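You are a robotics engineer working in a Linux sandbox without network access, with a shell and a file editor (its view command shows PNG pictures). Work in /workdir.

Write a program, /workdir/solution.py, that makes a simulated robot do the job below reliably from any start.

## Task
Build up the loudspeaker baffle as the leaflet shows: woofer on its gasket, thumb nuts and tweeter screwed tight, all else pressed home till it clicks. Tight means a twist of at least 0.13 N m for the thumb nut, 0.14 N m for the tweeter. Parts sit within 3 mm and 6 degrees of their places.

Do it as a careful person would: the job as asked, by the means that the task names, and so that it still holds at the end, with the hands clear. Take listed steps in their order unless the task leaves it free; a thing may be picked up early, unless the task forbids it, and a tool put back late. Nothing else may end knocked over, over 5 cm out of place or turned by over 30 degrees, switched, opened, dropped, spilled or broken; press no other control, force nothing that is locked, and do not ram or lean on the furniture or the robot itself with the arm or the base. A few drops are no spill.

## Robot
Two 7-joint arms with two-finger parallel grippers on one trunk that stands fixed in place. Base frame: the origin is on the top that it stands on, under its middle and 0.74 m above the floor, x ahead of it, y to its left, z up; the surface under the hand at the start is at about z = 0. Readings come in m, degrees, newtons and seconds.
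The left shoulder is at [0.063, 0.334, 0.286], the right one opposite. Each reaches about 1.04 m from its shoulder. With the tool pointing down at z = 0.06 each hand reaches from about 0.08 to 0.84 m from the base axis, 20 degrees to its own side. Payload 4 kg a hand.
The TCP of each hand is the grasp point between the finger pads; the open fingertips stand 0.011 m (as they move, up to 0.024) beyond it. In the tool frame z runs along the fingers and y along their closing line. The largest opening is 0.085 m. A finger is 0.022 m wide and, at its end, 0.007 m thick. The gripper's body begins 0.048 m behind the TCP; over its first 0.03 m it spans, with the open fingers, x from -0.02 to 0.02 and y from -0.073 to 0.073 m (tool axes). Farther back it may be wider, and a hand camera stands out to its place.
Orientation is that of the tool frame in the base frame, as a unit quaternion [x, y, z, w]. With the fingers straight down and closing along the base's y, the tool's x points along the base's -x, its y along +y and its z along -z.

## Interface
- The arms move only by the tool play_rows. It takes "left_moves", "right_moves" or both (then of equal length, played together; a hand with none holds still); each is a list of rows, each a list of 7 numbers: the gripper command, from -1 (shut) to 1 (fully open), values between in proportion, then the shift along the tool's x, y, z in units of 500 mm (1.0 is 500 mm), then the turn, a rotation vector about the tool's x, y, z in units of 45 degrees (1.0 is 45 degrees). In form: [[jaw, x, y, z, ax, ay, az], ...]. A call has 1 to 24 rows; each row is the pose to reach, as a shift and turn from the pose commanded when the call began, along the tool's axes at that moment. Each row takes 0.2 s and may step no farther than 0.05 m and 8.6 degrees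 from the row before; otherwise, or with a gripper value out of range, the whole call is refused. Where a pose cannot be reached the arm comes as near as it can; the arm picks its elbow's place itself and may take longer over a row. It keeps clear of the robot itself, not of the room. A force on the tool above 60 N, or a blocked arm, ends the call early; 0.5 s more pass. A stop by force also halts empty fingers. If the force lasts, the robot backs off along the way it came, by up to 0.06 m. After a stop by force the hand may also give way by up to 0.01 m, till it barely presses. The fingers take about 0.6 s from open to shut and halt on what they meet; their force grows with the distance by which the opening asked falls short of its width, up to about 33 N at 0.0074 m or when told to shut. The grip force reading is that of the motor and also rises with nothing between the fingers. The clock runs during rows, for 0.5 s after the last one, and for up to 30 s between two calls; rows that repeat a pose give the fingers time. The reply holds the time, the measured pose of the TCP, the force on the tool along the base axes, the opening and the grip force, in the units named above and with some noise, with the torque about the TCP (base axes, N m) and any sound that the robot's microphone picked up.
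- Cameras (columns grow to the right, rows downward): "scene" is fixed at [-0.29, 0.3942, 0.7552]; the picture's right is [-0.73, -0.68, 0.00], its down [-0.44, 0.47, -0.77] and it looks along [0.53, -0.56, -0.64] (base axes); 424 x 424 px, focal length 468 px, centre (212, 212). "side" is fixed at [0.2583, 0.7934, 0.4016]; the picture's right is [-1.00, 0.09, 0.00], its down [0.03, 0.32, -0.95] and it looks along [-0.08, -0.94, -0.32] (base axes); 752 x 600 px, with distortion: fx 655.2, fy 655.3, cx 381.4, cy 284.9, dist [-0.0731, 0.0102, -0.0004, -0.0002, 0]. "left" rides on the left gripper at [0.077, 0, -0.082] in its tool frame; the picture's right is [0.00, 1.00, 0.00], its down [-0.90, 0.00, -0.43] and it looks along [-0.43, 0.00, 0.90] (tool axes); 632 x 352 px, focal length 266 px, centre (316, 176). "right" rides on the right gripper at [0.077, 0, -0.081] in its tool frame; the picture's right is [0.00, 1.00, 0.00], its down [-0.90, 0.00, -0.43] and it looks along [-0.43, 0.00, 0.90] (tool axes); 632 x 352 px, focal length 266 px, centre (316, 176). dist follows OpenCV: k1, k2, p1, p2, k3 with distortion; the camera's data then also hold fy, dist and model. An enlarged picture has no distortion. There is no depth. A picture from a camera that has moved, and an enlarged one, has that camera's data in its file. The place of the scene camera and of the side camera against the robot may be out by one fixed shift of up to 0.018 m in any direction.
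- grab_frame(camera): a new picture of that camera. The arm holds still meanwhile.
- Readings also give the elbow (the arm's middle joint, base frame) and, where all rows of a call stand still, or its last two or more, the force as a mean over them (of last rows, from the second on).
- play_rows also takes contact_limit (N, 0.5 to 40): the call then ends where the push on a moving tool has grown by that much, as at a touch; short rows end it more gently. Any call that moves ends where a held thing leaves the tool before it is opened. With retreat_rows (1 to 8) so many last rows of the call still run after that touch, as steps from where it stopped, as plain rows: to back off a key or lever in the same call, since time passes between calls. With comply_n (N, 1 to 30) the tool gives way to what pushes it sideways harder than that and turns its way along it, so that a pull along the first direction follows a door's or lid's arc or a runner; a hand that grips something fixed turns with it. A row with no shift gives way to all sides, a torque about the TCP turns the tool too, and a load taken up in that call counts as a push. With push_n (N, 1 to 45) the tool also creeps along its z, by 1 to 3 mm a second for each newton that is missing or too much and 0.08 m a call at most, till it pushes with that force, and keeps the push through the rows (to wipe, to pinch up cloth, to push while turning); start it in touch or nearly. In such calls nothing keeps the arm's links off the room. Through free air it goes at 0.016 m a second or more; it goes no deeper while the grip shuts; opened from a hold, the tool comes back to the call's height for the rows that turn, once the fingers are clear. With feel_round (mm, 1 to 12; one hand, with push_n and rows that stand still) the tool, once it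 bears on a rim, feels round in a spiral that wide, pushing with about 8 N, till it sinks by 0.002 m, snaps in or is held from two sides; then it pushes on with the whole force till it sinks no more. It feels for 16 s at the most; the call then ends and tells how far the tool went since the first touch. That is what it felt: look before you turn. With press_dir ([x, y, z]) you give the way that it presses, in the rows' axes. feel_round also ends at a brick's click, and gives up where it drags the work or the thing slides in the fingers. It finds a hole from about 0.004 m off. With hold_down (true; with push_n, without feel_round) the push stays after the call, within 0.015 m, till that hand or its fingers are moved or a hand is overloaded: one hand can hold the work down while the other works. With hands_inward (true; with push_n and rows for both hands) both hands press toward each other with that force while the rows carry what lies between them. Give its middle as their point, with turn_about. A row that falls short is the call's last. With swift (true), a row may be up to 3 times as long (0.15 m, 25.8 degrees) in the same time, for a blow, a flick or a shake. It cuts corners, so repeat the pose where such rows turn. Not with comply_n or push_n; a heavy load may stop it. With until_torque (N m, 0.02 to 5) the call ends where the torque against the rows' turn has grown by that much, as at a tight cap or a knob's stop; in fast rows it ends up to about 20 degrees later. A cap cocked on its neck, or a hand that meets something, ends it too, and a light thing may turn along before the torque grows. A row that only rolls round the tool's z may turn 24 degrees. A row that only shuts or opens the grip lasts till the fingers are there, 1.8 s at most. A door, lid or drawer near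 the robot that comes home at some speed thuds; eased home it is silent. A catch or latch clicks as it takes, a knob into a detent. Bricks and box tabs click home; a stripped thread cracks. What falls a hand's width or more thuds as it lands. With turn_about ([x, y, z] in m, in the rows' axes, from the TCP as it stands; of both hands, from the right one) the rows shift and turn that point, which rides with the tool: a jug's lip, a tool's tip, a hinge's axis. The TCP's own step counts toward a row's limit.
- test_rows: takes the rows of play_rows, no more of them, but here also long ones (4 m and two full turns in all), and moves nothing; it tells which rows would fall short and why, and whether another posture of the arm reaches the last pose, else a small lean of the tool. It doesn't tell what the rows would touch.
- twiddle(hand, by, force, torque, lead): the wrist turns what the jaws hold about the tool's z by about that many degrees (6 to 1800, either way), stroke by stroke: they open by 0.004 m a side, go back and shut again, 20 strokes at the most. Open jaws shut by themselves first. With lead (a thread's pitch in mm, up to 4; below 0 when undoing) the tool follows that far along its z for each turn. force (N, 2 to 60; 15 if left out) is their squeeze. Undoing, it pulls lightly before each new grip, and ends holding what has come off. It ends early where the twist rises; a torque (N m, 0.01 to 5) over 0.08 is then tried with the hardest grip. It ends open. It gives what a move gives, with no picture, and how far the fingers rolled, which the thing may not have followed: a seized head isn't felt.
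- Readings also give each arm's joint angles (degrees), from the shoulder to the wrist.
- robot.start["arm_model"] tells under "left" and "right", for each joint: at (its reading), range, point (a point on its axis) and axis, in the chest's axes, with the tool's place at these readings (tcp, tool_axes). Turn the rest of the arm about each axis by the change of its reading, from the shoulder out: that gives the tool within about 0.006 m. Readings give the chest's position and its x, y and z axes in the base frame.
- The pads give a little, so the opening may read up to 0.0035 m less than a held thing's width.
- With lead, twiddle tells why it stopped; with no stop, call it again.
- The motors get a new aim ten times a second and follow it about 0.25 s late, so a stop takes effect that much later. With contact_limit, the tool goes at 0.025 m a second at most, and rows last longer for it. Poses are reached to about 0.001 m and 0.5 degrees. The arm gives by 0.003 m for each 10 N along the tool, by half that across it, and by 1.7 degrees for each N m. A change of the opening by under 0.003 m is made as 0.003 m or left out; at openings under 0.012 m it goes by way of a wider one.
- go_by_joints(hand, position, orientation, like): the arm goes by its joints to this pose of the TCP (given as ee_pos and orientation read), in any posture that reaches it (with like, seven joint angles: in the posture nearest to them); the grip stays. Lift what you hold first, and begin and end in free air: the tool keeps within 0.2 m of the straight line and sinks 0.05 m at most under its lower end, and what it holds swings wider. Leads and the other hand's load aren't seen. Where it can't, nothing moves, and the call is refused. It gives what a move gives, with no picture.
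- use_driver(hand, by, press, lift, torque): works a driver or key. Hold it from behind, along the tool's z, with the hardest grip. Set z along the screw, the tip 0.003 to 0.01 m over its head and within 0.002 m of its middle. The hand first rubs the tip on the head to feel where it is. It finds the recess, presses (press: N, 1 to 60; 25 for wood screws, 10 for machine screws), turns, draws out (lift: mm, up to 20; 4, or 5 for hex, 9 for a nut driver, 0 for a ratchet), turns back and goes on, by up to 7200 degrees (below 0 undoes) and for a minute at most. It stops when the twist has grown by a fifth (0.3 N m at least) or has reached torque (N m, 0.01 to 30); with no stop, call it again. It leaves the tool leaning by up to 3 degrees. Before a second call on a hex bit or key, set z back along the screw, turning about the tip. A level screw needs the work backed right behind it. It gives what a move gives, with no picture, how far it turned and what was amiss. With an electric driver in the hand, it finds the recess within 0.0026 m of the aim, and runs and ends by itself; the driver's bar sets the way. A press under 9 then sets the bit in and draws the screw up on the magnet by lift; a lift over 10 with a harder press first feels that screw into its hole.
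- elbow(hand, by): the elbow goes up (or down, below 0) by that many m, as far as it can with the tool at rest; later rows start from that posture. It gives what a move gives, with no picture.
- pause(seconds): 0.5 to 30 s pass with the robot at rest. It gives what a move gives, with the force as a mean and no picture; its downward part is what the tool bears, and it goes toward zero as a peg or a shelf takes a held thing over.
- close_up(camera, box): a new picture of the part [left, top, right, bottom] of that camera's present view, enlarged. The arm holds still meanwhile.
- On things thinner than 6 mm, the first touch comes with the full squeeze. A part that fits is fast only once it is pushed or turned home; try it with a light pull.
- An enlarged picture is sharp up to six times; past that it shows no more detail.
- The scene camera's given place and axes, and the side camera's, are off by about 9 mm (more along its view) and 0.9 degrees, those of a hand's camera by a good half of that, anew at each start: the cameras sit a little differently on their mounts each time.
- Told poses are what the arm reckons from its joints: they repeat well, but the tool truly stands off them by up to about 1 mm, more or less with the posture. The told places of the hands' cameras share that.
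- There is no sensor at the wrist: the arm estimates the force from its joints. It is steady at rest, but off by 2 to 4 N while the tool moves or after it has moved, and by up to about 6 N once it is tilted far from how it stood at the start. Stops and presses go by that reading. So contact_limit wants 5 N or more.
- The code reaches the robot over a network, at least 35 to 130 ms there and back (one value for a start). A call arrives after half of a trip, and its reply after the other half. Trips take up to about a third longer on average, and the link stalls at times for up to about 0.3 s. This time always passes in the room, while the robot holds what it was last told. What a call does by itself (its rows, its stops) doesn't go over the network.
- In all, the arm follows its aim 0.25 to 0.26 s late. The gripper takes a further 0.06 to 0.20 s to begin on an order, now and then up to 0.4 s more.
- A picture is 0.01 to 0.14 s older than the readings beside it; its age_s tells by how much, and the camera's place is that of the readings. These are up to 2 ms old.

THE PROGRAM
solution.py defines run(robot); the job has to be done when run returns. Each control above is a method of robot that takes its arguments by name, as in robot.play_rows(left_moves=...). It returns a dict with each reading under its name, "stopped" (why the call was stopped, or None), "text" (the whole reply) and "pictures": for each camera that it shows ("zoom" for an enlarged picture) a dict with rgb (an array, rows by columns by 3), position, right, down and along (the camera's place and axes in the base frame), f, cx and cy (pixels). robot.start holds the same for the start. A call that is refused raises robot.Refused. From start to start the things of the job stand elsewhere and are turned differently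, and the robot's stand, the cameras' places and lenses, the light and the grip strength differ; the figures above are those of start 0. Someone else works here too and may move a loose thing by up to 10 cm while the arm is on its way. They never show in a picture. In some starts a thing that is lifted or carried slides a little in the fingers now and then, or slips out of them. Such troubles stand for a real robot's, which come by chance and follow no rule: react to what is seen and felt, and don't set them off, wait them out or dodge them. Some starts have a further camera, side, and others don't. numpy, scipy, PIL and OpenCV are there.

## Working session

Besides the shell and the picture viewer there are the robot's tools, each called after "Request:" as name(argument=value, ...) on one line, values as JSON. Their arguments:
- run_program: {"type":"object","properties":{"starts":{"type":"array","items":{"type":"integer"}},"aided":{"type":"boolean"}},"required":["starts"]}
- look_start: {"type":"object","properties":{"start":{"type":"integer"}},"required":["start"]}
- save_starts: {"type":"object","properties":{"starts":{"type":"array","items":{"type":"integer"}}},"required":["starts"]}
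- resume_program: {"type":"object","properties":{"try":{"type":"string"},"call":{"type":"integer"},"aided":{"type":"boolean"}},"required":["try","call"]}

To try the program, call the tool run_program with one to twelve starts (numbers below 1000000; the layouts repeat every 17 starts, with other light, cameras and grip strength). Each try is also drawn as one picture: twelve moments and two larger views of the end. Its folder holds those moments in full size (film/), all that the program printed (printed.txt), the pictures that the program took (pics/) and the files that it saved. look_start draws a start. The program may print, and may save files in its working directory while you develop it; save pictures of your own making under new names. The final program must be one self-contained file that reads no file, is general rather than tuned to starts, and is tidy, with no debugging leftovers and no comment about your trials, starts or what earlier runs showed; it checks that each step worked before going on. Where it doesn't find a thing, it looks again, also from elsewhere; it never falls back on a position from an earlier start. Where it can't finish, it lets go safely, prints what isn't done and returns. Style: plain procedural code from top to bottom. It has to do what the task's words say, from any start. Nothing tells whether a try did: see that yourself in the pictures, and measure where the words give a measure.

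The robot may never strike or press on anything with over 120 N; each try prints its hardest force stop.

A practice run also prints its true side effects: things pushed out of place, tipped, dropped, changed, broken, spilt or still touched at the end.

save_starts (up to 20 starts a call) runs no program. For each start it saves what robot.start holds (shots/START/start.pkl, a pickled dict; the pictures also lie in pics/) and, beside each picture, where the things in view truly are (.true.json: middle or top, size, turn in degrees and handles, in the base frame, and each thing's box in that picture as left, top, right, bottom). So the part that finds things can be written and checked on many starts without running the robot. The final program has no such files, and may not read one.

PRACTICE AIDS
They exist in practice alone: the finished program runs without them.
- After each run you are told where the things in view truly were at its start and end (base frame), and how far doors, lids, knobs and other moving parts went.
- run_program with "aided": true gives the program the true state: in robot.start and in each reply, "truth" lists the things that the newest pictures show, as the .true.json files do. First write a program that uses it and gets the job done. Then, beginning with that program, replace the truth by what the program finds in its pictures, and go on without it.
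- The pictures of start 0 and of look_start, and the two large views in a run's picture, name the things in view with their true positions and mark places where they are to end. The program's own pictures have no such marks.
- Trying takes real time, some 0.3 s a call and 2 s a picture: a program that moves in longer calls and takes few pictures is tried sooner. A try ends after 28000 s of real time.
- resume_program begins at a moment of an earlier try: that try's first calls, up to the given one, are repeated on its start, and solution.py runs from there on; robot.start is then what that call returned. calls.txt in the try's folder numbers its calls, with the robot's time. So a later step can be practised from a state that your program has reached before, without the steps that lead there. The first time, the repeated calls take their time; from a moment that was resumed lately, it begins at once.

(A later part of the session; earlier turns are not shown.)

```bash
cd /workdir && cat src/10_geometry.py src/20_parts.py src/50_move.py src/90_run.py src/95_debug.py src/99_test.py
```

```text
import re

import cv2
import numpy as np
from scipy.spatial.transform import Rotation

MM = 0.001
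X, Y, Z = np.eye(3)


# ---------------------------------------------------------------- poses (4 x 4 matrices)

def pose(position=(0, 0, 0), turn=None):
    """A pose from a position and a rotation matrix."""
    out = np.eye(4)
    out[:3, 3] = position
    if turn is not None:
        out[:3, :3] = turn
    return out


def shift(x, y, z):
    return pose((x, y, z))


def spin(axis, degrees):
    return pose(turn=Rotation.from_rotvec(np.radians(degrees) * np.asarray(axis, float)).as_matrix())


def inverse(T):
    return np.linalg.inv(T)


def apply(T, points):
    return np.asarray(points) @ T[:3, :3].T + T[:3, 3]


def unit(v):
    v = np.asarray(v, float)
    return v / np.maximum(np.linalg.norm(v, axis=-1, keepdims=True), 1e-12)


def axes(z, x):
    """The rotation whose z is given and whose x is nearest to the given x."""
    z = unit(z)
    x = unit(x - z * np.dot(x, z))
    return np.column_stack([x, np.cross(z, x), z])


def nudge(step):
    """A pose from a shift (m) and a rotation vector (radians)."""
    return pose(step[:3], cv2.Rodrigues(np.asarray(step[3:], float))[0])


def difference(A, B):
    """The shift and rotation vector that lead from A to B, in A's axes."""
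    D = inverse(A) @ B
    return np.concatenate([D[:3, 3], Rotation.from_matrix(D[:3, :3]).as_rotvec()])


def apart(A, B):
    """Distance (m) and angle (degrees) between two poses."""
    d = difference(A, B)
    return np.linalg.norm(d[:3]), np.degrees(np.linalg.norm(d[3:]))


def heading(v):
    return np.degrees(np.arctan2(v[1], v[0]))


def wrap(degrees, period=360):
    return (degrees + period / 2) % period - period / 2


def grid(*spans):
    """All combinations of values from -reach to reach, for spans given as (reach, step)."""
    values = [np.arange(-round(reach / step), round(reach / step) + 1) * step for reach, step in spans]
    return np.stack(np.meshgrid(*values, indexing="ij"), -1).reshape(-1, len(spans))


# ---------------------------------------------------------------- the parts (given in mm, z up as assembled)

def box(x0, x1, y0, y1, z0, z1):
    return "box", np.array([x0 + x1, y0 + y1, z0 + z1]) * MM / 2, np.array([x1 - x0, y1 - y0, z1 - z0]) * MM / 2


def drum(radius, z0, z1, x=0, y=0):
    return "drum", np.array([x, y, (z0 + z1) / 2]) * MM, np.array([radius, radius, (z1 - z0) / 2]) * MM


def ring(radius, z, x=0, y=0):
    return np.array([x, y, z]) * MM, radius * MM


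def line(a, b):
    return np.array(a) * MM, np.array(b) * MM


def loop(*corners):
    return [line(a, b) for a, b in zip(corners, corners[1:] + corners[:1])]


def at(x, y, z):
    return shift(x * MM, y * MM, z * MM)


def hold(width, half, low, high, frame=np.eye(4), fenced=False):
    """Where the pads may lie: they close along the frame's y, on a face from -half to half and from low to high.

    On a fenced face they may not reach beyond low.
    """
    x, z = np.meshgrid(np.linspace(-half, half, 5), np.linspace(low, high, 15))
    return dict(frame=frame, width=width * MM, face=np.column_stack([x.ravel(), z.ravel()]) * MM,
                fences=[(np.eye(4), low * MM)] if fenced else [])


GREY = [(-1.5, 0.25), (0.05, 0.3), (-0.19, -0.02)]


def leaded(length, thickness, height, tint):
    middle, half = at(0, 0, height / 2), thickness / 2 - 0.5
    return dict(tint=tint, solids=[box(-length / 2, length / 2, -thickness / 2, thickness / 2, 0, height),
                                   drum(0.8, -8, 0, -7.5), drum(0.8, -8, 0, 7.5)], rounding=0.8 * MM,
                holds=[hold(length, half, 0, height, spin(Z, 90))],
                spares=[hold(length, half, 0, height / 2, middle @ spin(Z, 90) @ spin(Y, a), True) for a in (0, 180)]
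                + [hold(height, half, 9, length / 2, middle @ spin(Z, 90) @ spin(X, a), True) for a in (90, -90)],
                turn=180, leans=range(-60, 61, 5), floor=0, entry=8 * MM, seat=0, top=height * MM,
                rests=[spin(X, 90)], falls=[spin(Y, 90), spin(X, 180)])


def coil(radius):
    return dict(tint=GREY, solids=[drum(radius, 0, 2), drum(radius, 18, 20)], bulk=[drum(radius - 1.5, 2, 18)],
                rings=[ring(3.25, 20)], holds=[hold(2 * radius, 2, 0, 20)],
                turn=15, leans=range(-45, 46, 15), floor=1.5 * MM, entry=13.5 * MM, seat=1.5 * MM, top=20 * MM,
                rests=[np.eye(4)], falls=[spin(X, 90)])


FOOTPRINTS = [(1.65, 13.55, 5), (-17.5, 16.05, 6.5), (20.8, 20.05, 4.6)]
EARS = [(x, y) for x in (-47.4, 47.4) for y in (-47.4, 47.4)]

# solids have edges that a picture shows; bulk only hides things and is in the way; rings and lines are further edges.
# turn: the part is the same after so many degrees.  leans: how the tool may lean against its z when fitting it.
# floor: how low the fingertips may reach on it.  entry: how far over its place it first meets what takes it.
# rests: how it lies on a bench, the handiest way first.
KINDS = {
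    "mat": dict(
        solids=[box(-114, 36, -323, -273, 0, 17)], turn=360, rests=[np.eye(4)],
        lines=loop((166, 353, 0), (166, -353, 0), (-166, -353, 0), (-166, 353, 0))),
    "leaflet": dict(
        solids=[], body=[box(-5, 200, -217, 217, -10, 335)], turn=360, rests=[spin(Y, 33)],
        lines=loop((0, -57, 11), (0, -184, 11), (0, -184, 73), (0, -57, 73))
        + loop((0, 210, 0), (0, -210, 0), (0, -210, 320), (0, 210, 320))),
    "baffle": dict(
        tint=[(-0.5, 1), (0.1, 0.7), (-0.9, -0.1)],
        solids=[box(-160, 160, -90, 90, 0, 18), drum(4, 18, 28, 136, 72), drum(2.7, 18, 28, 136, -72),
                *(drum(2.5, 18, 35, x - 80, y) for x, y in EARS)],
        rings=[ring(44.6, 18, -80), ring(19.2, 18, 30), ring(15.1, 18, 30, 64), ring(15.1, 18, 30, -64)],
        turn=360, rests=[np.eye(4)]),
    "stand": dict(solids=[box(-67, 67, -8, 8, 0, 8), box(-8, 8, -67, 67, 0, 8)], turn=90, rests=[np.eye(4)]),
    "gasket": dict(
        tint=[(-0.7, 0.1), (0.26, 0.6), (-0.4, -0.1)],
        solids=[], bulk=[], rings=[ring(63, 3), ring(47, 3)], body=[drum(63, 0, 3)],
        holds=[hold(16, 8, 0, 3, at(0, 55, 0)), hold(16, 8, 0, 3, at(0, 55, 0) @ spin(Z, 180))],
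        turn=15, leans=[0], floor=-1 * MM, entry=17 * MM, seat=0, rests=[np.eye(4)]),
    "woofer": dict(
        tint=GREY,
        solids=[drum(60, 0, 3), drum(28, 36, 50.5), *(drum(9, 0, 3, x, y) for x, y in EARS)],
        bulk=[drum(40, 3, 11), drum(32, 11, 21), drum(24, 21, 36), drum(26.5, 50, 52)],
        rings=[ring(26.5, 52), ring(47, 3), *(ring(3, 3, x, y) for x, y in EARS)],
        holds=[hold(56, 2, 36, 50, spin(Z, a)) for a in (0, 30, 60)],
        turn=90, leans=[0], floor=32 * MM, entry=14 * MM, seat=0, rests=[np.eye(4)]),
    "nut": dict(
        tint=[(-1, 1.3), (-0.05, 0.7), (-2.5, -0.4)],
        solids=[drum(8.3, 1, 13)], rings=[ring(7.5, 14), ring(2.7, 14)], bulk=[drum(7.5, 0, 14)],
        holds=[hold(16.5, 1.5, 1, 13)], turn=15, leans=range(-45, 46, 15), floor=5 * MM, entry=11 * MM, seat=4.7 * MM,
        top=14 * MM, pitch=0.8, rests=[np.eye(4)], falls=[spin(X, 90)]),
    "tweeter": dict(
        tint=GREY,
        solids=[drum(18.8, 0, 12), drum(25.7, 12, 28), drum(16.2, 28, 36)],
        holds=[hold(51.5, 2, 12, 28)], turn=15, leans=range(-45, 46, 15), floor=15 * MM, entry=12 * MM, seat=4.5 * MM,
        top=36 * MM, pitch=2.3, rests=[np.eye(4)]),
    "board": dict(
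        tint=[(-0.7, 0.4), (-0.8, -0.08), (-0.6, -0.15)],
        solids=[box(-28, 28, -80, 80, 0, 12), drum(3, 12, 25.5, -3, 52), drum(3, 12, 25.5, -3, -50.7)],
        rings=[ring(4.5, 12, 18, 72), ring(3.16, 12, 18, -72),
               *(ring(2.3, 12, x, y) for x in (-7.5, 7.5) for y, _, _ in FOOTPRINTS)],
        printed=[edge for y, a, b in FOOTPRINTS for a, b in ((a, b), (a - 1, b - 1))
                 for edge in loop((a, y + b, 12), (a, y - b, 12), (-a, y - b, 12), (-a, y + b, 12))],
        holds=[hold(56, 11, 0, 12, spin(Z, a)) for a in (90, -90)],
        turn=360, leans=range(-30, 31, 15), floor=3 * MM, entry=10 * MM, seat=1.5 * MM, top=12 * MM, rests=[np.eye(4)]),
    "treble capacitor": leaded(27, 10, 20, [(0.1, 0.9), (0.15, 0.5), (-2.5, -0.5)]),
    "bass capacitor": leaded(32, 13, 25, [(-1.3, 0.3), (0.6, 2), (-0.4, 0.05)]),
    "resistor": leaded(40, 9, 16, [(0.35, 1.4), (0.02, 0.24), (-0.19, 0)]),
    "large coil": coil(19),
    "small coil": coil(14.5),
    "tube": dict(
        tint=GREY,
        solids=[drum(15, 0, 80), drum(18, 12, 15)], rings=[ring(13, 0), ring(13, 80)],
        holds=[hold(30, 2, 48, 76)], spares=[hold(30, 2, 18, 44, fenced=True)], cant=16, turn=15, leans=range(-60, 61, 15), floor=40 * MM, entry=12 * MM, seat=1.5 * MM, top=80 * MM, span=21 * MM,
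        rests=[np.eye(4), spin(Y, 92.7)], falls=[spin(X, 180)]),
}

# The leaflet's steps: the part, what takes it, its place there, and how it is made fast.
STEPS = [
    ("gasket", "baffle", at(-80, 0, 18), "lay"),
    ("woofer", "baffle", at(-80, 0, 21), "lay"),
    *(("nut", "baffle", at(x - 80, y, 24), "screw") for x, y in (EARS[0], EARS[3], EARS[1], EARS[2])),
    ("tweeter", "baffle", at(30, 0, 6), "screw"),
    ("board", "baffle", at(118, 0, 18), "press"),
    ("treble capacitor", "board", at(0, 1.65, 12), "plug"),
    ("resistor", "board", at(0, 20.8, 12), "plug"),
    ("bass capacitor", "board", at(0, -17.5, 12), "plug"),
    ("large coil", "board", at(-3, -50.7, 12), "press"),
    ("small coil", "board", at(-3, 52, 12), "press"),
    ("tube", "baffle", at(30, 64, 6), "press"),
    ("tube", "baffle", at(30, -64, 6), "press"),
]

TWIST = 0.2  # N m, well over what counts as tight

# What must not be touched, with some air round it: the robot's own posts (base frame), the room (the mat's frame).
POSTS = [drum(62, 0, 340, 60, 330), drum(62, 0, 340, 60, -330), drum(54, 0, 90), box(-120, 88, -33, 33, 78, 120),
         box(-150, 10, -25, 25, 100, 600)]
FURNITURE = [box(420, 500, -900, 900, 0, 900), box(335, 500, -900, 900, 385, 1200),
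             box(-175, 122, -560, -394, 0, 28), drum(29, 0, 136, 85, -424), box(-75, 38, -450, -406, 0, 80),
             drum(12, 0, 45, -130, -428), box(-140, 125, -560, -464, 0, 136), box(-200, 200, -900, -540, 0, 140),
             box(165, 420, -900, -475, 0, 300), box(-170, 170, 480, 900, 0, 70), box(165, 420, 480, 900, 0, 300)]


def masses(kind):
    """The solids of a kind of part that hide what lies behind them."""
    return kind["solids"] + kind.get("bulk", [])


def body(kind):
    """The solids of a kind of part that a hand has to keep clear of."""
    return kind.get("body") or masses(kind)


def skin(solids, step=6 * MM):
    """Points spread over the solids' sides."""
    points = []
    for shape, middle, half in solids:
        x, y, z = (np.linspace(-h, h, int(2 * h / step) + 2) for h in half)
        if shape == "drum":
            rim = ring_points(np.zeros(3), half[0], step)[0]
        else:
            rim = np.array([(a, b, 0) for a in x for b in y if abs(a) == half[0] or abs(b) == half[1]])
        points += [middle + rim + height * Z for height in z]
    return np.concatenate(points)


def resting(kind, rest):
    """The part's pose when it lies in that way with its middle over the origin."""
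    points = apply(rest, skin(body(kind)))
    middle = (points.min(0) + points.max(0)) / 2
    return shift(-middle[0], -middle[1], -points[:, 2].min()) @ rest


# ---------------------------------------------------------------- moving a hand

def require(condition, what):
    """Break off the present attempt unless the condition holds."""
    if not condition:
        raise RuntimeError(what)


def command(job, control, **arguments):
    reply = getattr(job["robot"], control)(**arguments)
    if "left_ee_pos" in reply:
        job["reading"] = reply
        for sound in re.findall("snap|click|pop", reply["text"].partition("heard:")[2]):
            job["clicked"] = sound != "pop"
    return reply


def tool_pose(job, hand):
    return pose(job["reading"][hand + "_ee_pos"], Rotation.from_quat(job["reading"][hand + "_orientation"]).as_matrix())


def opening(job, hand):
    return job["reading"][hand + "_gripper_width"]


def whole_hand(job, hand):
    return hand_solids(opening(job, hand)), tool_pose(job, hand)


def raised(T, height):
    return shift(0, 0, height) @ T


def rows_from(job, hand, tools):
    """The rows that lead from the pose last asked of the hand through these poses."""
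    rows, turn = [], np.zeros(3)
    for T in tools:
        d = difference(job["aim"][hand], T)
        turn = min((d[3:], d[3:] - 2 * np.pi * unit(d[3:])), key=lambda v: np.linalg.norm(v - turn))
        rows.append([job["jaw"][hand], *(d[:3] / 0.5).tolist(), *(np.degrees(turn) / 45).tolist()])
    return {hand + "_moves": rows}


def play(job, hand, tools, **options):
    """Take the tool through these poses, one a row; the last reply.

    The joints move in small jumps, so the pose asked is a better base for the next rows than the pose read,
    as long as the two agree.
    """
    for first in range(0, len(tools), 20):
        some = tools[first:first + 20]
        reply = command(job, "play_rows", **rows_from(job, hand, some), **options)
        error = difference(some[-1], tool_pose(job, hand))
        astray = reply["stopped"] or "push_n" in options or np.linalg.norm(error[:3]) > 1.3 * MM
        job["aim"][hand] = some[-1] @ nudge(error if astray else 0.3 * error)
        if reply["stopped"]:
            break
    return reply


def paced(tools, stride):
    """Rows along a finely stepped way, slower at its ends."""
    steps = np.array([apart(a, b) for a, b in zip(tools, tools[1:])])
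    effort = np.concatenate([[0], np.cumsum(np.maximum(steps[:, 0] / stride, steps[:, 1] / 8) + 1e-9)])
    count = int(effort[-1]) + 2
    marks = np.interp(np.arange(1, count + 1), [0, 1, count - 1, count], [0, 0.5, count - 1.5, count - 1])
    places = np.interp(marks / (count - 1) * effort[-1], effort, np.arange(len(tools)))
    firsts = np.minimum(places.astype(int), len(tools) - 2)
    return [tools[k] @ nudge((p - k) * difference(tools[k], tools[k + 1])) for k, p in zip(firsts, places)]


def straight(job, hand, goal, stride=0.03, rest=0, **options):
    """Move the tool along a straight line, and keep it there for some rows."""
    return play(job, hand, paced([job["aim"][hand], goal], stride) + [goal] * rest, **options)


def settle(job, hand, goal, within=0.8 * MM):
    """Bring the tool as exactly to a nearby pose as its joints allow."""
    for _ in range(4):
        require(not straight(job, hand, goal, rest=1)["stopped"], "the hand met something")
        if near(tool_pose(job, hand), goal, within, 0.5):
            break
    require(near(tool_pose(job, hand), goal, 2.5 * MM, 2), "the hand fell short")


def near(A, B, distance, degrees):
    return np.all(np.less(apart(A, B), (distance, degrees)))


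def set_jaws(job, hand, width):
    job["jaw"][hand] = float(np.clip(2 * width / WIDEST - 1, -1, 1))
    return play(job, hand, [job["aim"][hand]])


def sample(tools, count):
    return [tools[round(k)] for k in np.linspace(0, len(tools) - 1, min(len(tools), count))]


def reachable(job, hand, tools):
    """Whether the arm says that it can follow these poses from where it stands."""
    try:
        return "every row is in reach" in command(job, "test_rows", **rows_from(job, hand, sample(tools, 24)))["text"]
    except job["robot"].Refused:
        return False


def way_to(job, hand, start, goal, load=None, width=WIDEST, beside=None):
    """Rows that lead clear of everything from start to goal, or None.

    load is what the hand carries; beside is the other hand, unless that is taken to be parked.
    """
    balls = hand_balls(width)
    if load:
        balls = np.concatenate([balls, load_balls(KINDS[load["thing"]["name"]], load["held"])])
    bodies = obstacles(job, load and load["thing"]) + [beside or (hand_solids(WIDEST), parking(other(hand)))]
    legs = route(hand, start, goal, bodies, balls)
    if legs is None:
        first, last = (way_out(hand, T, bodies, balls) for T in (start, goal))
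        legs = None if first is None or last is None else route(hand, first[-1], last[-1], bodies, balls)
        if legs is None:
            return None
        legs = [first, *legs, last[::-1]]
    legs = [leg for leg in legs if not near(leg[0], leg[-1], 1 * MM, 0.5)]
    return [T for leg in legs for T in paced(leg, 0.035 if load else 0.045)] + [goal]


def travel(job, hand, goal, load=None):
    """Go to a pose in free air."""
    tools = way_to(job, hand, job["aim"][hand], goal, load, opening(job, hand), whole_hand(job, other(hand)))
    require(tools and reachable(job, hand, tools), "no way leads there")
    require(not play(job, hand, tools)["stopped"], "the hand was stopped on its way")
    if not near(tool_pose(job, hand), goal, 3 * MM, 2):
        settle(job, hand, goal)


def parking(hand):
    side = 1 if hand == "left" else -1
    return tools_at(hand, np.array([[0.36, 0.6 * side, 0.3, 0, 0, 0]]))[0]


def straighten(job, hand, goal):
    """Go by the joints to a high pose, so that the arm ends with its elbow up and its wrist unwound."""
    command(job, "go_by_joints", hand=hand, position=goal[:3, 3].tolist(),
            orientation=Rotation.from_matrix(goal[:3, :3]).as_quat().tolist(),
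            like=joint_angles(hand, goal[None])[0].tolist())
    job["aim"][hand] = tool_pose(job, hand)


def park(job, hand):
    """Take an empty hand out of the way."""
    if apart(tool_pose(job, hand), parking(hand))[0] > 0.02:
        travel(job, hand, parking(hand))
    if abs(job["reading"][hand + "_joint angles"][2]) > 25:
        straighten(job, hand, parking(hand))


def other(hand):
    return "right" if hand == "left" else "left"



# ---------------------------------------------------------------- the job

def get_ready(job):
    for hand in ("right", "left"):
        straighten(job, hand, parking(hand))
        calibrate(job, hand)
    find_baffle(job)
    find_leaflet(job)
    find_parts(job)


def new_job(robot):
    job = dict(robot=robot, reading=robot.start, jaw=dict(left=1.0, right=1.0), mount={}, lens={}, things=[], exit={},
               load=None, hint=None, baffle_lost=False, clicked=False)
    job["aim"] = {hand: tool_pose(job, hand) for hand in SHOULDERS}
    return job

# ================= development only
import pickle, time, base64, zlib, traceback
DBG = dict(calls=0, n=0, log=None, views=[])
def note(*a):
    if DBG["log"] is None: DBG["log"] = open("log.txt", "w")
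    print(*a, file=DBG["log"], flush=True)
_command = command
def command(job, control, **k):
    DBG["calls"] += 1
    try: r = _command(job, control, **k)
    except job["robot"].Refused as e:
        note(DBG["calls"], control, "REFUSED", str(e)[:300]); raise
    if "truth" in r: DBG["truth"] = r["truth"]
    hand = k.get("hand") or k.get("camera") or ("left" if "left_moves" in k else "right")
    opts = {a: (np.round(b, 2).tolist() if a == "press_dir" else b) for a, b in k.items() if not a.endswith("_moves") and a not in ("hand", "camera", "position", "orientation", "like")}
    extra = [l for l in r["text"].split("\n") if not l.startswith(("left_", "right_", "time_s", "chest", "left joints", "right joints", "truth"))]
    s = ""
    if "time_s" in r and hand + "_ee_pos" in r:
        s = "t=%.1f p=%s F=%s w=%.1f" % (r["time_s"], (np.array(r[hand + "_ee_pos"]) * 1000).round(1).tolist(), r[hand + "_force"], r[hand + "_gripper_width"] * 1000)
        if len(k.get(hand + "_moves", [])) > 8 or control != "play_rows": s += " j=%s" % np.round(r[hand + "_joint angles"]).astype(int).tolist()
    note(DBG["calls"], control.replace("play_rows", "rows"), hand[0], len(k.get(hand + "_moves", [])) or "", opts or "", s, " | ".join(extra)[:600] if control not in ("close_up", "grab_frame") else "")
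    return r
_picture = picture
def picture(job, hand, frame=None):
    v = _picture(job, hand, frame); v["call"] = DBG["calls"]; v["drawn"] = v["rgb"].astype(np.uint8)[..., ::-1].copy()
    DBG["views"].append(dict({k: x for k, x in v.items() if k not in ("rgb", "fields", "drawn")}, hand=hand, tool=tool_pose(job, hand), things=[dict(t, host=t["host"] and t["host"]["name"]) for t in job["things"]], truth=DBG.get("truth")))
    return v
_refine = refine
def refine(view, shape, T, frame, freedom, screens=(), *a):
    out, share = _refine(view, shape, T, frame, freedom, screens, *a)
    name = next((n for n, k in KINDS.items() if k["solids"] is shape["solids"]), None)
    if name and "drawn" in view and not DBG.get("quiet"):
        d = difference(frame, out @ inverse(T) @ frame)
        note("   fit", name, "%.2f" % share, "moved", (d[:3] * 1000).round(1).tolist(), np.degrees(d[3:]).round(1).tolist(), "at", (out[:3, 3] * 1000).round(1).tolist())
        p, _ = visible_edges(view, shape, out, screens)
        for u in project(view, apply(out, p)): cv2.circle(view["drawn"], tuple(np.rint(u * 8).astype(int).tolist()), 6, (0, 255, 0) if share > 0.4 else (0, 0, 255), -1, cv2.LINE_AA, 3)
        cv2.imwrite("v%04d.jpg" % view["call"], view["drawn"])
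    return out, share
def checkpoint(job, k):
    state = {a: b for a, b in job.items() if a not in ("robot", "reading")}
    DBG.setdefault("states", {})[k] = (DBG["calls"], pickle.dumps(state))
    pickle.dump((DBG["states"], DBG["views"]), open("state.pkl", "wb"))

_require = require
def require(condition, what):
    if not condition: note("TROUBLE", what)
    _require(condition, what)
_take = take
def take(job, thing, plan):
    tl = lambda T: round(np.degrees(np.arccos(np.clip(-T[2, 2], -1, 1)))) * (1 if T[2, 0] > 0 else -1)
    note("PLAN", thing["name"], plan["hand"][0], "final" if plan["final"] else "detour", round(plan["cost"], 1), tl(plan["start"] @ plan["grip"]), tl(plan["end"] @ plan["grip"]), (plan["start"][:3, 3] * 1000).round().tolist())
    return _take(job, thing, plan)
_lower = lower
def lower(job, hand, goal, kind):
    r = _lower(job, hand, goal, kind); note("LOWER %.1f" % (r * 1000)); return r
_push = push_down
def push_down(job, hand, goal, force, **o):
    r = _push(job, hand, goal, force, **o); d = (tool_pose(job, hand)[:3, 3] - goal[:3, 3]) / MM; note("PUSH %d: %.1f (%.1f %.1f)" % (force, r * 1000, d[0], d[1])); return r
_touch = touch_top
def touch_top(*a):
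    r = _touch(*a); note("TOP %.1f" % (r * 1000)); return r
_watch = watch
def watch(job, place):
    r = _watch(job, place); h = other(job["load"]["hand"]); e = (tool_pose(job, h) @ MOUNT)[:3, 3] - place[:3, 3]
    note("WATCH", r, round(heading(e)), round(np.degrees(np.arcsin(unit(e)[2]))), round(np.linalg.norm(e) * 1000)); return r
_see = see_in_place
def see_in_place(*a):
    r = _see(*a); note("SEAT", None if r is None else (r * 1000).round(1).tolist()); return r
_look_for = look_for
def look_for(job, hand, name, view, fallen):
    r = _look_for(job, hand, name, view, fallen)
    if r:
        t = named(job, name)[-1]; note("FOUND", name, (middle_of(KINDS[name], t["pose"]) * 1000).round().tolist(), t["pose"][2, :3].round(1).tolist())
    return r
def run(robot):
    job = new_job(robot)
    first = 0
    if RESUME:
        first, DBG["calls"], state = pickle.loads(base64.b64decode(RESUME)); job.update(pickle.loads(state))
        for h in SHOULDERS:
            if h not in job["lens"]: w = picture(job, h); job["lens"][h] = dict(f=w["f"], centre=w["centre"], size=np.array(w["rgb"].shape[1::-1]))
    else:
        get_ready(job)
        if missing(job): print("missing", missing(job))
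    for k, step in enumerate(STEPS):
        if k < first or (ONLY and k not in ONLY): continue
        checkpoint(job, k); note("=== STEP", k, step[0])
        try: trouble = do_step(job, *step)
        except Exception: note(traceback.format_exc()); print("crash", k); break
        if trouble:
            note("FAILED", trouble); print("failed", k, trouble)
            if STOP: break
            try: recover(job)
            except (RuntimeError, robot.Refused): break
    checkpoint(job, 99)
```

```bash
cd /workdir && cat src/70_look.py src/75_find.py
```

```text
# ---------------------------------------------------------------- looking with the hands' cameras

MOUNT = pose((0.077, 0, -0.0817), axes((-0.4308, 0, 0.9025), Y))
OPEN_FINGERS = dict(solids=[], lines=[line((a[0], s * a[1], a[2]), (b[0], s * b[1], b[2])) for s in (-1, 1) for a, b in (
    ((-11, 42.9, -24), (-11, 42.9, 5)), ((-5, 42.9, 11), (6, 42.9, 11)), ((11, 49.6, -12), (11, 49.6, 5)),
    ((11, 44.5, -24), (11, 44.5, 3)), ((9.5, 44, 9.1), (9.5, 49.5, 9.1)), ((11, 44.5, -26.6), (11, 49.5, -26.6)))])


def picture(job, hand, frame=None):
    """A picture of the hand's camera, or of a part [left, top, right, bottom] of it."""
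    if frame is None:
        shot = command(job, "grab_frame", camera=hand)["pictures"][hand]
    else:
        shot = command(job, "close_up", camera=hand, box=[int(v) for v in frame])["pictures"]["zoom"]
    tool = tool_pose(job, hand)
    return dict(pose=tool @ job["mount"][hand], f=shot["f"], centre=np.array([shot["cx"], shot["cy"]]) - 0.5,
                rgb=np.asarray(shot["rgb"], np.float32), fields={},
                screens=[(pads(opening(job, hand)), tool), whole_hand(job, other(hand))])


def close_up(job, hand, points, margin):
    """A picture of the points and of a margin (m) round them."""
    camera = dict(job["lens"][hand], pose=tool_pose(job, hand) @ job["mount"][hand])
    pixels, size = project(camera, points), camera["size"]
    border = margin * camera["f"] / np.linalg.norm(points.mean(0) - camera["pose"][:3, 3])
    low, high = np.clip(pixels.min(0) - border, 0, size), np.clip(pixels.max(0) + border, 0, size)
    extent = size * max(((high - low) / size).max(), 0.2)
    corner = np.clip((low + high - extent) / 2, 0, size - extent)
    return picture(job, hand, [*corner, *(corner + extent)])


def calibrate(job, hand):
    """Find how the camera truly sits on the hand, from where it sees the open fingers."""
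    job["mount"][hand] = MOUNT
    whole = picture(job, hand)
    job["lens"][hand] = dict(f=whole["f"], centre=whole["centre"], size=np.array(whole["rgb"].shape[1::-1]))
    view = dict(picture(job, hand, (130, 190, 502, 352)), pose=MOUNT, screens=[])
    shifts = np.tile(np.eye(4), (21 * 21 * 31, 1, 1))
    shifts[:, :3, 3] = grid((12, 1.2), (12, 1.2), (18, 1.2)) * MM @ MOUNT[:3, :3].T
    scores = edge_scores(view, shifts, *visible_edges(view, OPEN_FINGERS, np.eye(4)), 1.6)
    fits = [refine(view, OPEN_FINGERS, shifts[k], MOUNT, [4 * MM] * 3 + [0.01] * 3) for k in np.argsort(-scores)[:12]]
    seen, share = max(fits, key=lambda fit: fit[1])
    job["mount"][hand] = inverse(seen) @ MOUNT
    return share > 0.7


def spins_freely(kind, T):
    """Whether the part looks the same however it is turned about the vertical."""
    return kind["turn"] < 90 and abs(T[2, 2]) > 0.99


def middle_of(kind, T):
    points = apply(T, skin(body(kind)))
    return (points.min(0) + points.max(0)) / 2


def in_front(job, thing):
    """What may hide the thing, as (solids, pose)."""
    return [(masses(KINDS[t["name"]]), t["pose"]) for t in job["things"] if t is not thing]


def search(view, kind, T, frame, reach, screens):
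    """The pose at which the outline best follows the picture's edges, within reach along and about the frame's axes."""
    points, directions = visible_edges(view, kind, T, screens, 8)
    if len(points) < 12:
        return T
    world = apply(T, points)
    pixel = np.median(np.linalg.norm(world - view["pose"][:3, 3], axis=1)) / view["f"]
    levers = np.array([1, 1, 1] + [np.percentile(np.linalg.norm(world - frame[:3, 3], axis=1), 80)] * 3)
    blur = np.clip((reach * levers).max() / pixel / 14, 1.0, 4.0)
    moves = grid(*zip(reach, np.maximum(1.5 * blur * pixel / levers, np.divide(reach, 12))))
    poses = np.tile(np.eye(4), (len(moves), 1, 1))
    poses[:, :3, :3], poses[:, :3, 3] = Rotation.from_rotvec(moves[:, 3:]).as_matrix(), moves[:, :3]
    poses = frame @ poses @ inverse(frame) @ T
    every = len(points) // 150 + 1
    return poses[edge_scores(view, poses, points[::every], directions[::every], blur).argmax()]


def match(view, kind, T, frame, likely, possible, screens=()):
    """Fit a part that is likely to be near T but may be farther off; its pose and the share of its edges seen."""
    close = refine(view, kind, T, frame, likely, screens)
    if close[1] > 0.8:
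        return close
    found = search(view, kind, T, frame, np.array(possible), screens)
    far = refine(view, kind, found, found @ inverse(T) @ frame, np.maximum(likely, 0.3 * np.array(possible)), screens)
    return far if far[1] > close[1] + 0.06 else close


def match_lying(view, kind, T, middle, reach, twist, screens):
    """Fit a part that rests within reach (m) and twist (degrees, about the middle) of T."""
    twist = 0 if spins_freely(kind, T) else np.radians(twist)
    return match(view, kind, T, pose(middle), [2 * MM, 2 * MM, 0.3 * MM, 0, 0, min(twist, 0.02)],
                 [reach, reach, 0, 0, 0, twist], screens)


def put(job, thing, T):
    """Note where a thing is; all that is fitted to it goes along."""
    for t in job["things"]:
        if t["host"] is thing:
            put(job, t, T @ inverse(thing["pose"]) @ t["pose"])
    thing["pose"] = T


def locate(job, hand, thing):
    """Measure where a loose thing lies, from close by; False if it is not where it was."""
    kind = KINDS[thing["name"]]
    view = close_up(job, hand, apply(thing["pose"], skin(body(kind))), 15 * MM)
    T, share = match_lying(view, kind, thing["pose"], middle_of(kind, thing["pose"]), 9 * MM, 15, in_front(job, thing))
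    if share > 0.4:
        thing["pose"] = raised(T, thing["pose"][2, 3] - T[2, 3])
    return share > 0.4


def follow_baffle(job, hand):
    """The baffle is loose on the bench: see where it is now."""
    baffle = named(job, "baffle")[0]
    T, share = match_lying(picture(job, hand), KINDS["baffle"], baffle["pose"], tool_pose(job, hand)[:3, 3],
                           8 * MM, 10, in_front(job, baffle))
    if share > 0.4:
        put(job, baffle, raised(T, -T[2, 3]))
    return share > 0.4


def see_load(job, view, likely=(1 * MM, 0.5 * MM, 1 * MM, 0.005, 0.03, 0.005)):
    """Measure how the load sits in the fingers; False if it is not seen there."""
    load = job["load"]
    tool = tool_pose(job, load["hand"])
    pinch = tool @ shift(0, 0, fingertip(opening(job, load["hand"])) - 8 * MM)
    T, share = match(view, KINDS[load["thing"]["name"]], tool @ load["held"], pinch, likely,
                     [9 * MM, 0, 9 * MM, 0, 0.3, 0], in_front(job, load["thing"]))
    if share > 0.35:
        load["thing"]["pose"], load["held"] = T, inverse(tool) @ T
    return share > 0.35


def match_host(job, view, host, place, likely):
    """Fit the thing that takes a part, with all that is printed on it: roughly first, then closely."""
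    kind, T = KINDS[host["name"]], host["pose"]
    for reach, twist in ((7 * MM, 0.08), (1.8 * MM, 0)):
        T, share = match(view, dict(kind, lines=kind.get("printed", [])), T, pose((T @ place)[:3, 3]),
                         likely, [reach, reach, 0, 0, 0, twist], in_front(job, host))
    return T, share


def see_host(job, view, host, place):
    """Measure where the thing is that takes a part; False if it is not where it was."""
    T, share = match_host(job, view, host, place, [1.5 * MM, 1.5 * MM, 0.7 * MM, 0, 0, 0.005])
    if share > 0.35:
        root = host["host"] or host
        put(job, root, T @ inverse(host["pose"]) @ root["pose"])
    return share > 0.35


def see_load_from_side(job, view, host, place):
    """Measure the load in a picture of the other hand, whose camera is first placed by what it sees of the host."""
    T, share = match_host(job, view, host, place, [3 * MM, 3 * MM, 3 * MM, 0.004, 0.004, 0.01])
    view["pose"] = host["pose"] @ inverse(T) @ view["pose"]
    return share > 0.35 and see_load(job, view, (1.5 * MM, 0, 1.5 * MM, 0, 0.05, 0))


def side_views(job, hand, marks):
    """Tool poses from which the hand's camera sees marks by the other hand's fingers from the side, the best first."""
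    spot, worker = marks.mean(0), whole_hand(job, other(hand))
    samples = grid((180, 15), (8, 8), (90, 30), (15, 15), (0.03, 0.03)) + (0, 36, 0, 15, 0.22)
    bearing, rise, roll, lean = np.radians(samples[:, :4].T)
    rays = (about(Z, bearing) * about(Y, -rise)).apply(X)
    tools = np.tile(np.eye(4), (len(samples), 1, 1))
    tools[:, :3, :3] = (about(Z, bearing) * about(Y, lean) * about(Z, roll)).as_matrix() @ DOWN[:3, :3]
    eyes = spot + rays * samples[:, 4:]
    tools[:, :3, 3] = eyes - tools[:, :3, :3] @ MOUNT[:3, 3]
    seen = np.einsum("ni,nij->nj", -rays, tools[:, :3, :3] @ MOUNT[:3, :3])
    sideways = np.abs(rays @ worker[1][:3, 1])
    costs = strain(hand, tools) + 8 * np.abs(sideways - 0.7) + 10 * samples[:, 4] + 0.3 * np.abs(roll) + lean
    costs -= 3 * rays[:, 1] * SHOULDERS[hand][1]
    good = np.flatnonzero((np.abs(seen[:, :2]) < (0.9, 0.45) * seen[:, 2:]).all(1) & (sideways > 0.4) & np.isfinite(costs))
    bodies = obstacles(job) + [worker, (worker[0], raised(worker[1], 35 * MM))]
    good = good[clearance(bodies, tools[good], hand_balls(WIDEST)) > 15 * MM]
    screens = in_front(job, job["load"]["thing"]) + [worker]
    for k in good:
        covered = [hidden(solids, apply(inverse(T), marks), apply(inverse(T), eyes[k]))
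                   for solids, T in screens + [(pads(WIDEST), tools[k])]]
        costs[k] += 8 * np.any(covered, axis=0).mean()
    return tools[good[np.argsort(costs[good])]]


def watch(job, place):
    """Bring the free hand to where it sees the load's underside and its place from the side; False if it cannot."""
    hand, kind = other(job["load"]["hand"]), KINDS[job["load"]["thing"]["name"]]
    points = skin(body(kind), 4 * MM)
    points = points[points[:, 2] < 3 * MM]
    marks = apply(raised(place, kind["entry"] + 4 * MM), points)
    for tool in side_views(job, hand, marks)[:40:2]:
        way = way_to(job, hand, job["aim"][hand], tool, beside=whole_hand(job, other(hand)))
        if way and reachable(job, hand, way):
            job["jaw"][hand] = 1.0
            travel(job, hand, tool)
            return True
    return False


def see_in_place(job, hand, thing, host, place):
    """Measure a part that has been set on its place: its offset from there, or None if it is not seen there."""
    kind = KINDS[thing["name"]]
    follow_baffle(job, hand)
    view = close_up(job, hand, apply(thing["pose"], skin(body(kind))), 30 * MM)
    see_host(job, view, host, place)
    T, share = match(view, kind, thing["pose"], pose(thing["pose"][:3, 3]), [0.4 * MM, 0.4 * MM, 3 * MM, 0.01, 0.01, 0],
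                     [0, 0, 6 * MM, 0, 0, 0], in_front(job, thing))
    return apply(inverse(host["pose"] @ place), T[:3, 3]) if share > 0.35 else None

# ---------------------------------------------------------------- finding things

TILE = (105, 0, 527, 235)
BY_SIZE = ["woofer", "gasket", "board", "tweeter", "tube", "large coil", "small coil", "bass capacitor",
           "treble capacitor", "resistor", "nut"]


def uncovered(view, bodies):
    """Which pixels show none of these bodies."""
    mask = np.ones(view["rgb"].shape[:2], np.uint8)
    for solids, T in [*bodies, *view["screens"]]:
        for solid in solids:
            points = np.maximum(apply(T, skin([solid], max(solid[2].max() / 5, 2 * MM))), (-9, -9, 0))
            points = points[(points - view["pose"][:3, 3]) @ view["pose"][:3, 2] > 0.02]
            if len(points):
                cv2.fillConvexPoly(mask, cv2.convexHull(np.rint(project(view, points)).astype(np.int32)), 0)
    return cv2.erode(mask, np.ones((5, 5)))


def mat_colour(view, mat, mask):
    """The mat's colour in this picture."""
    pixels = project(view, apply(mat, grid((0.15, 0.01), (0.34, 0.01), (0, 1))))
    columns, rows = np.rint(pixels[in_picture(view, pixels)]).astype(int).T
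    colours = view["rgb"][rows, columns][mask[rows, columns] > 0]
    return np.median(colours, axis=0) if len(colours) > 20 else np.median(view["rgb"], axis=(0, 1))


def tinted(view, reference, tint):
    """Which pixels have a part's colour, given as ranges of brightness, redness and blueness against the mat's."""
    red, green, blue = np.log((cv2.GaussianBlur(view["rgb"], (0, 0), 1) + 1) / (reference + 1)).transpose(2, 0, 1)
    shades = np.dstack([green, red - green, blue - green])
    return ((shades > np.array(tint)[:, 0]) & (shades < np.array(tint)[:, 1])).all(2).astype(np.float32)


def level_map(view, mask, colour, z, pixel):
    """A picture's edges and colour marks within the mask, redrawn as a map of the level z, and each cell's place."""
    rows, columns = view["rgb"].shape[:2]
    eye = view["pose"][:3, 3]
    corners = np.clip(on_level(view, [(0, 0), (columns, 0), (0, rows), (columns, rows)], z), eye - 0.55, eye + 0.55)
    x, y = np.meshgrid(*(np.arange(corners[:, k].min(), corners[:, k].max(), pixel) for k in (0, 1)))
    places = np.dstack([x, y, np.full(x.shape, z)])
    pixels = project(view, places).astype(np.float32)
    soft = cv2.GaussianBlur(np.dstack([view["rgb"], colour]), (0, 0), 0.4 * pixel * view["f"] / (eye[2] - z))
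    chart = cv2.remap(soft, pixels, None, cv2.INTER_LINEAR, borderMode=cv2.BORDER_REPLICATE)
    layers = np.dstack([edge_field(dict(rgb=chart[..., :3], fields={}), 1.2), chart[..., 3]])
    return (layers * cv2.remap(mask, pixels, None, cv2.INTER_NEAREST)[..., None]).astype(np.float32), places


def pattern(kind, T, points, directions, pixel, half):
    """What a level map shows of a part at T: its edges, and its colour inside the rim but not outside."""
    out = np.zeros((2 * half + 1, 2 * half + 1, 3), np.float32)
    cells = np.rint(apply(T, points) / pixel).astype(int) + half
    dx, dy, _ = (directions @ T[:3, :3].T).T
    np.add.at(out, (cells[:, 1], cells[:, 0]), np.column_stack([dy * dy - dx * dx, -2 * dx * dy, 0 * dx]) / len(cells))
    foot = np.zeros(out.shape[:2], np.uint8)
    for solid in body(kind):
        corners = np.rint(apply(T, skin([solid], solid[2].max() / 2))[:, :2] / pixel).astype(np.int32) + half
        cv2.fillConvexPoly(foot, cv2.convexHull(corners), 1)
    inside, outside = foot - cv2.erode(foot, np.ones((11, 11))), cv2.dilate(foot, np.ones((9, 9))) - foot
    out[..., 2] = 2 * inside / inside.sum() - outside / outside.sum()
    return out


def likely_poses(view, mask, colour, kind, T):
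    """The poses, lying as at T, that best suit the picture's edges and colours, each with its score; the best first."""
    spread = apply(T, skin(body(kind)))[:, :2]
    radius = np.linalg.norm(spread, axis=1).max()
    pixel = max(radius / 30, 1 * MM)
    points, directions = outline(kind, apply(inverse(T), 2 * Z), 1.5 * pixel)
    heights = apply(T, points)[:, 2]
    level = np.percentile(heights, 65)
    keep = (np.abs(heights - level) < 3 * pixel + 2 * MM) & (np.abs(directions @ T[2, :3]) < 0.5)
    layers, places = level_map(view, mask, colour, level, pixel)
    half = int(radius / pixel) + 6
    padded = np.pad(layers, ((half, half), (half, half), (0, 0)))
    best, best_yaw = np.full(layers.shape[:2], -1.0), np.zeros(layers.shape[:2])
    for yaw in [0] if spins_freely(kind, T) else np.arange(0, kind["turn"] if T[2, 2] > 0.99 else 360, 180 / half):
        shape = pattern(kind, spin(Z, yaw) @ T, points[keep], directions[keep], pixel, half)
        score = cv2.matchTemplate(padded, shape, cv2.TM_CCORR)
        best_yaw[score > best], best = yaw, np.maximum(score, best)
    peaks = np.argwhere((best >= cv2.dilate(best, np.ones((half, half)))) & (best > 1))
    found = [(best[r, c], pose(places[r, c] * (1, 1, 0)) @ spin(Z, best_yaw[r, c]) @ T) for r, c in peaks]
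    return sorted(found, key=lambda f: -f[0])


def look_alikes(kind, T):
    """The poses that a part at T is easily mistaken for, T among them."""
    middle = apply(T, body(kind)[0][1])
    reverse = pose(middle) @ spin(Z, 180) @ pose(-middle) @ T
    return [T] if spins_freely(kind, T) or (kind["turn"] <= 180 and T[2, 2] > 0.99) else [T, reverse]


def best_match(view, kind, T, reach, twist, screens):
    fits = [match_lying(view, kind, S, middle_of(kind, S), reach, twist, screens) for S in look_alikes(kind, T)]
    return max(fits, key=lambda fit: fit[1])


def is_over(solid, T, point):
    """Whether the point lies over or under a box."""
    return (np.abs(apply(inverse(T), point) - solid[1])[:2] < solid[2][:2]).all()


def on_bench(job, point):
    x, y, _ = apply(inverse(named(job, "mat")[0]["pose"]), point)
    return x < 0.34 and -0.47 < y < 0.46 and point[0] > -0.05


def guesses(job, view, name, fallen):
    """Where a loose part may lie in this picture, as (score, pose, the level it lies on); the best first."""
    kind, mat = KINDS[name], named(job, "mat")[0]
    supports = [t for t in job["things"] if t["name"] in ("mat", "baffle", "board")] if fallen else []
    found = []
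    for support in [None] + supports:
        beneath = [support, support["host"]] if support else []
        bodies = [(body(KINDS[t["name"]]), t["pose"]) for t in job["things"]
                  if not any(t is s for s in beneath) and not (name == "gasket" and t["name"] == "stand")]
        mask = uncovered(view, bodies + [(FURNITURE, mat["pose"])])
        colour = tinted(view, view["mat"], kind["tint"])
        top = support and KINDS[support["name"]]["solids"][0]
        ground = apply(support["pose"], top[1] + top[2])[2] if support else 0
        lifts = [8 * MM, 0] if name == "gasket" and not support else [0]
        for T in (raised(resting(kind, rest), ground + lift) for lift in lifts
                  for rest in kind["rests"] + (kind.get("falls", []) if fallen else [])):
            found += [(score, S, ground) for score, S in likely_poses(view, mask, colour, kind, T)
                      if on_bench(job, S[:3, 3]) and (not support or is_over(top, support["pose"], middle_of(kind, S)))]
    return sorted(found, key=lambda f: -f[0])


def missing(job):
    """The names of the parts that are not all known, the large ones first."""
    return [name for name in BY_SIZE if len(named(job, name)) < sum(step[0] == name for step in STEPS)]


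def look_for(job, hand, name, view, fallen):
    """Note a part that the picture shows and that an enlarged picture confirms; False if there is none."""
    kind, screens = KINDS[name], in_front(job, None)
    reach = 0.2 * np.ptp(skin(body(kind)), axis=0).max()
    rough = [(*best_match(view, kind, T, min(reach, 16 * MM), 8, screens), score, ground)
             for score, T, ground in guesses(job, view, name, fallen)[:6]]
    for T, share, score, ground in sorted(rough, key=lambda r: -r[1] - 0.3 * r[2])[:3]:
        if share < 0.45:
            continue
        zoom = close_up(job, hand, apply(T, skin(body(kind))), 15 * MM)
        S, share = best_match(zoom, kind, T, 6 * MM, 8, screens)
        if share > 0.55:
            job["things"].append(dict(name=name, pose=raised(S, T[2, 3] - S[2, 3]), ground=ground, host=None))
            if name == "gasket" and not named(job, "stand"):
                S, _ = best_match(zoom, KINDS["stand"], pose(S[:3, 3] * (1, 1, 0)), 5 * MM, 45, screens)
                job["things"].append(dict(name="stand", pose=S, host=None))
            return True
    return False


def go_over(job, point, height, turn):
    """Bring a camera over a point of the bench; the hand that carries it."""
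    tools = [shift(point[0], point[1], height) @ spin(Z, turn + extra) @ shift(0.02, 0, 0) @ DOWN for extra in (0, 60, -60)]
    options = [(3 * k + strain(hand, tool[None])[0] + np.linalg.norm(point - SHOULDERS[hand]), hand, k)
               for k, tool in enumerate(tools) for hand in SHOULDERS]
    for cost, hand, k in sorted(options):
        if np.isfinite(cost) and way_to(job, hand, job["aim"][hand], tools[k]):
            park(job, other(hand))
            if reachable(job, hand, way_to(job, hand, job["aim"][hand], tools[k])):
                job["jaw"][hand] = 1.0
                travel(job, hand, tools[k])
                return hand
    return None


def find_baffle(job):
    """Find the baffle, wherever it lies, and the mat under it."""
    kind = KINDS["baffle"]
    for point in ((0.44, -0.16, 0), (0.44, 0.1, 0), (0.4, -0.4, 0), (0.3, -0.16, 0)):
        hand = go_over(job, np.array(point), 0.33, 0)
        if not hand:
            continue
        view = picture(job, hand)
        screens = [(masses(KINDS[t["name"]]), t["pose"]) for t in job["things"] if t["name"] == "leaflet"]
        rough = likely_poses(view, uncovered(view, []), tinted(view, np.median(view["rgb"], axis=(0, 1)), kind["tint"]), kind, np.eye(4))
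        T, share = max([best_match(view, kind, T, 10 * MM, 5, screens) for _, T in rough[:4]] + [(None, 0)], key=lambda f: f[1])
        if share < 0.6:
            continue
        if named(job, "baffle"):
            return put(job, named(job, "baffle")[0], raised(T, -T[2, 3]))
        mat, share = match_lying(view, KINDS["mat"], pose(T[:3, 3] * (1, 1, 0)), T[:3, 3], 0.11, 6, [(masses(kind), T)])
        if share > 0.55:
            job["things"] += [dict(name=name, pose=raised(S, -S[2, 3]), host=None) for name, S in (("baffle", T), ("mat", mat))]
            return
    require(False, "the baffle and its mat are not to be seen")


def find_leaflet(job):
    """The leaflet stands behind the mat, in the way of the hands."""
    mat = named(job, "mat")[0]["pose"]
    likely = mat @ at(174, 4, 0) @ KINDS["leaflet"]["rests"][0]
    for point in ((0.17, -0.2, 0), (0.17, -0.05, 0), (0.12, 0.1, 0)):
        hand = go_over(job, apply(mat, point), 0.33, 0)
        if hand:
            T, share = match_lying(picture(job, hand, TILE), KINDS["leaflet"], likely, likely[:3, 3], 0.05, 5, [])
            if share > 0.55:
                return job["things"].append(dict(name="leaflet", pose=T, host=None))
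    require(False, "the leaflet is not to be seen")


def find_parts(job, hint=None):
    """Look for all parts that are not known: round the hint first, then all over the bench, from several sides."""
    mat = named(job, "mat")[0]["pose"]
    lookouts = [] if hint is None else [(hint, 0.33, 0), (hint, 0.22, 90), (hint, 0.22, -90)]
    lookouts += [(apply(mat, (x, y, 0)), 0.33, 0) for x, y in ((0.17, -0.2), (-0.12, -0.2), (-0.12, 0.18), (0.17, 0.18))]
    lookouts += [(apply(mat, (x, y, 0)), 0.26, turn) for y, turn in ((-0.3, -90), (0, 0), (0.25, 90)) for x in (0.1, -0.16)]
    for number, (point, height, turn) in enumerate(lookouts):
        hand = missing(job) and go_over(job, point, height, turn)
        if hand:
            view = picture(job, hand, TILE)
            view["mat"] = mat_colour(view, mat, uncovered(view, obstacles(job)))
            for fallen in (False, True) if hint is not None or number > 3 else (False,):
                for name in missing(job):
                    while name in missing(job) and look_for(job, hand, name, view, fallen):
                        pass
```

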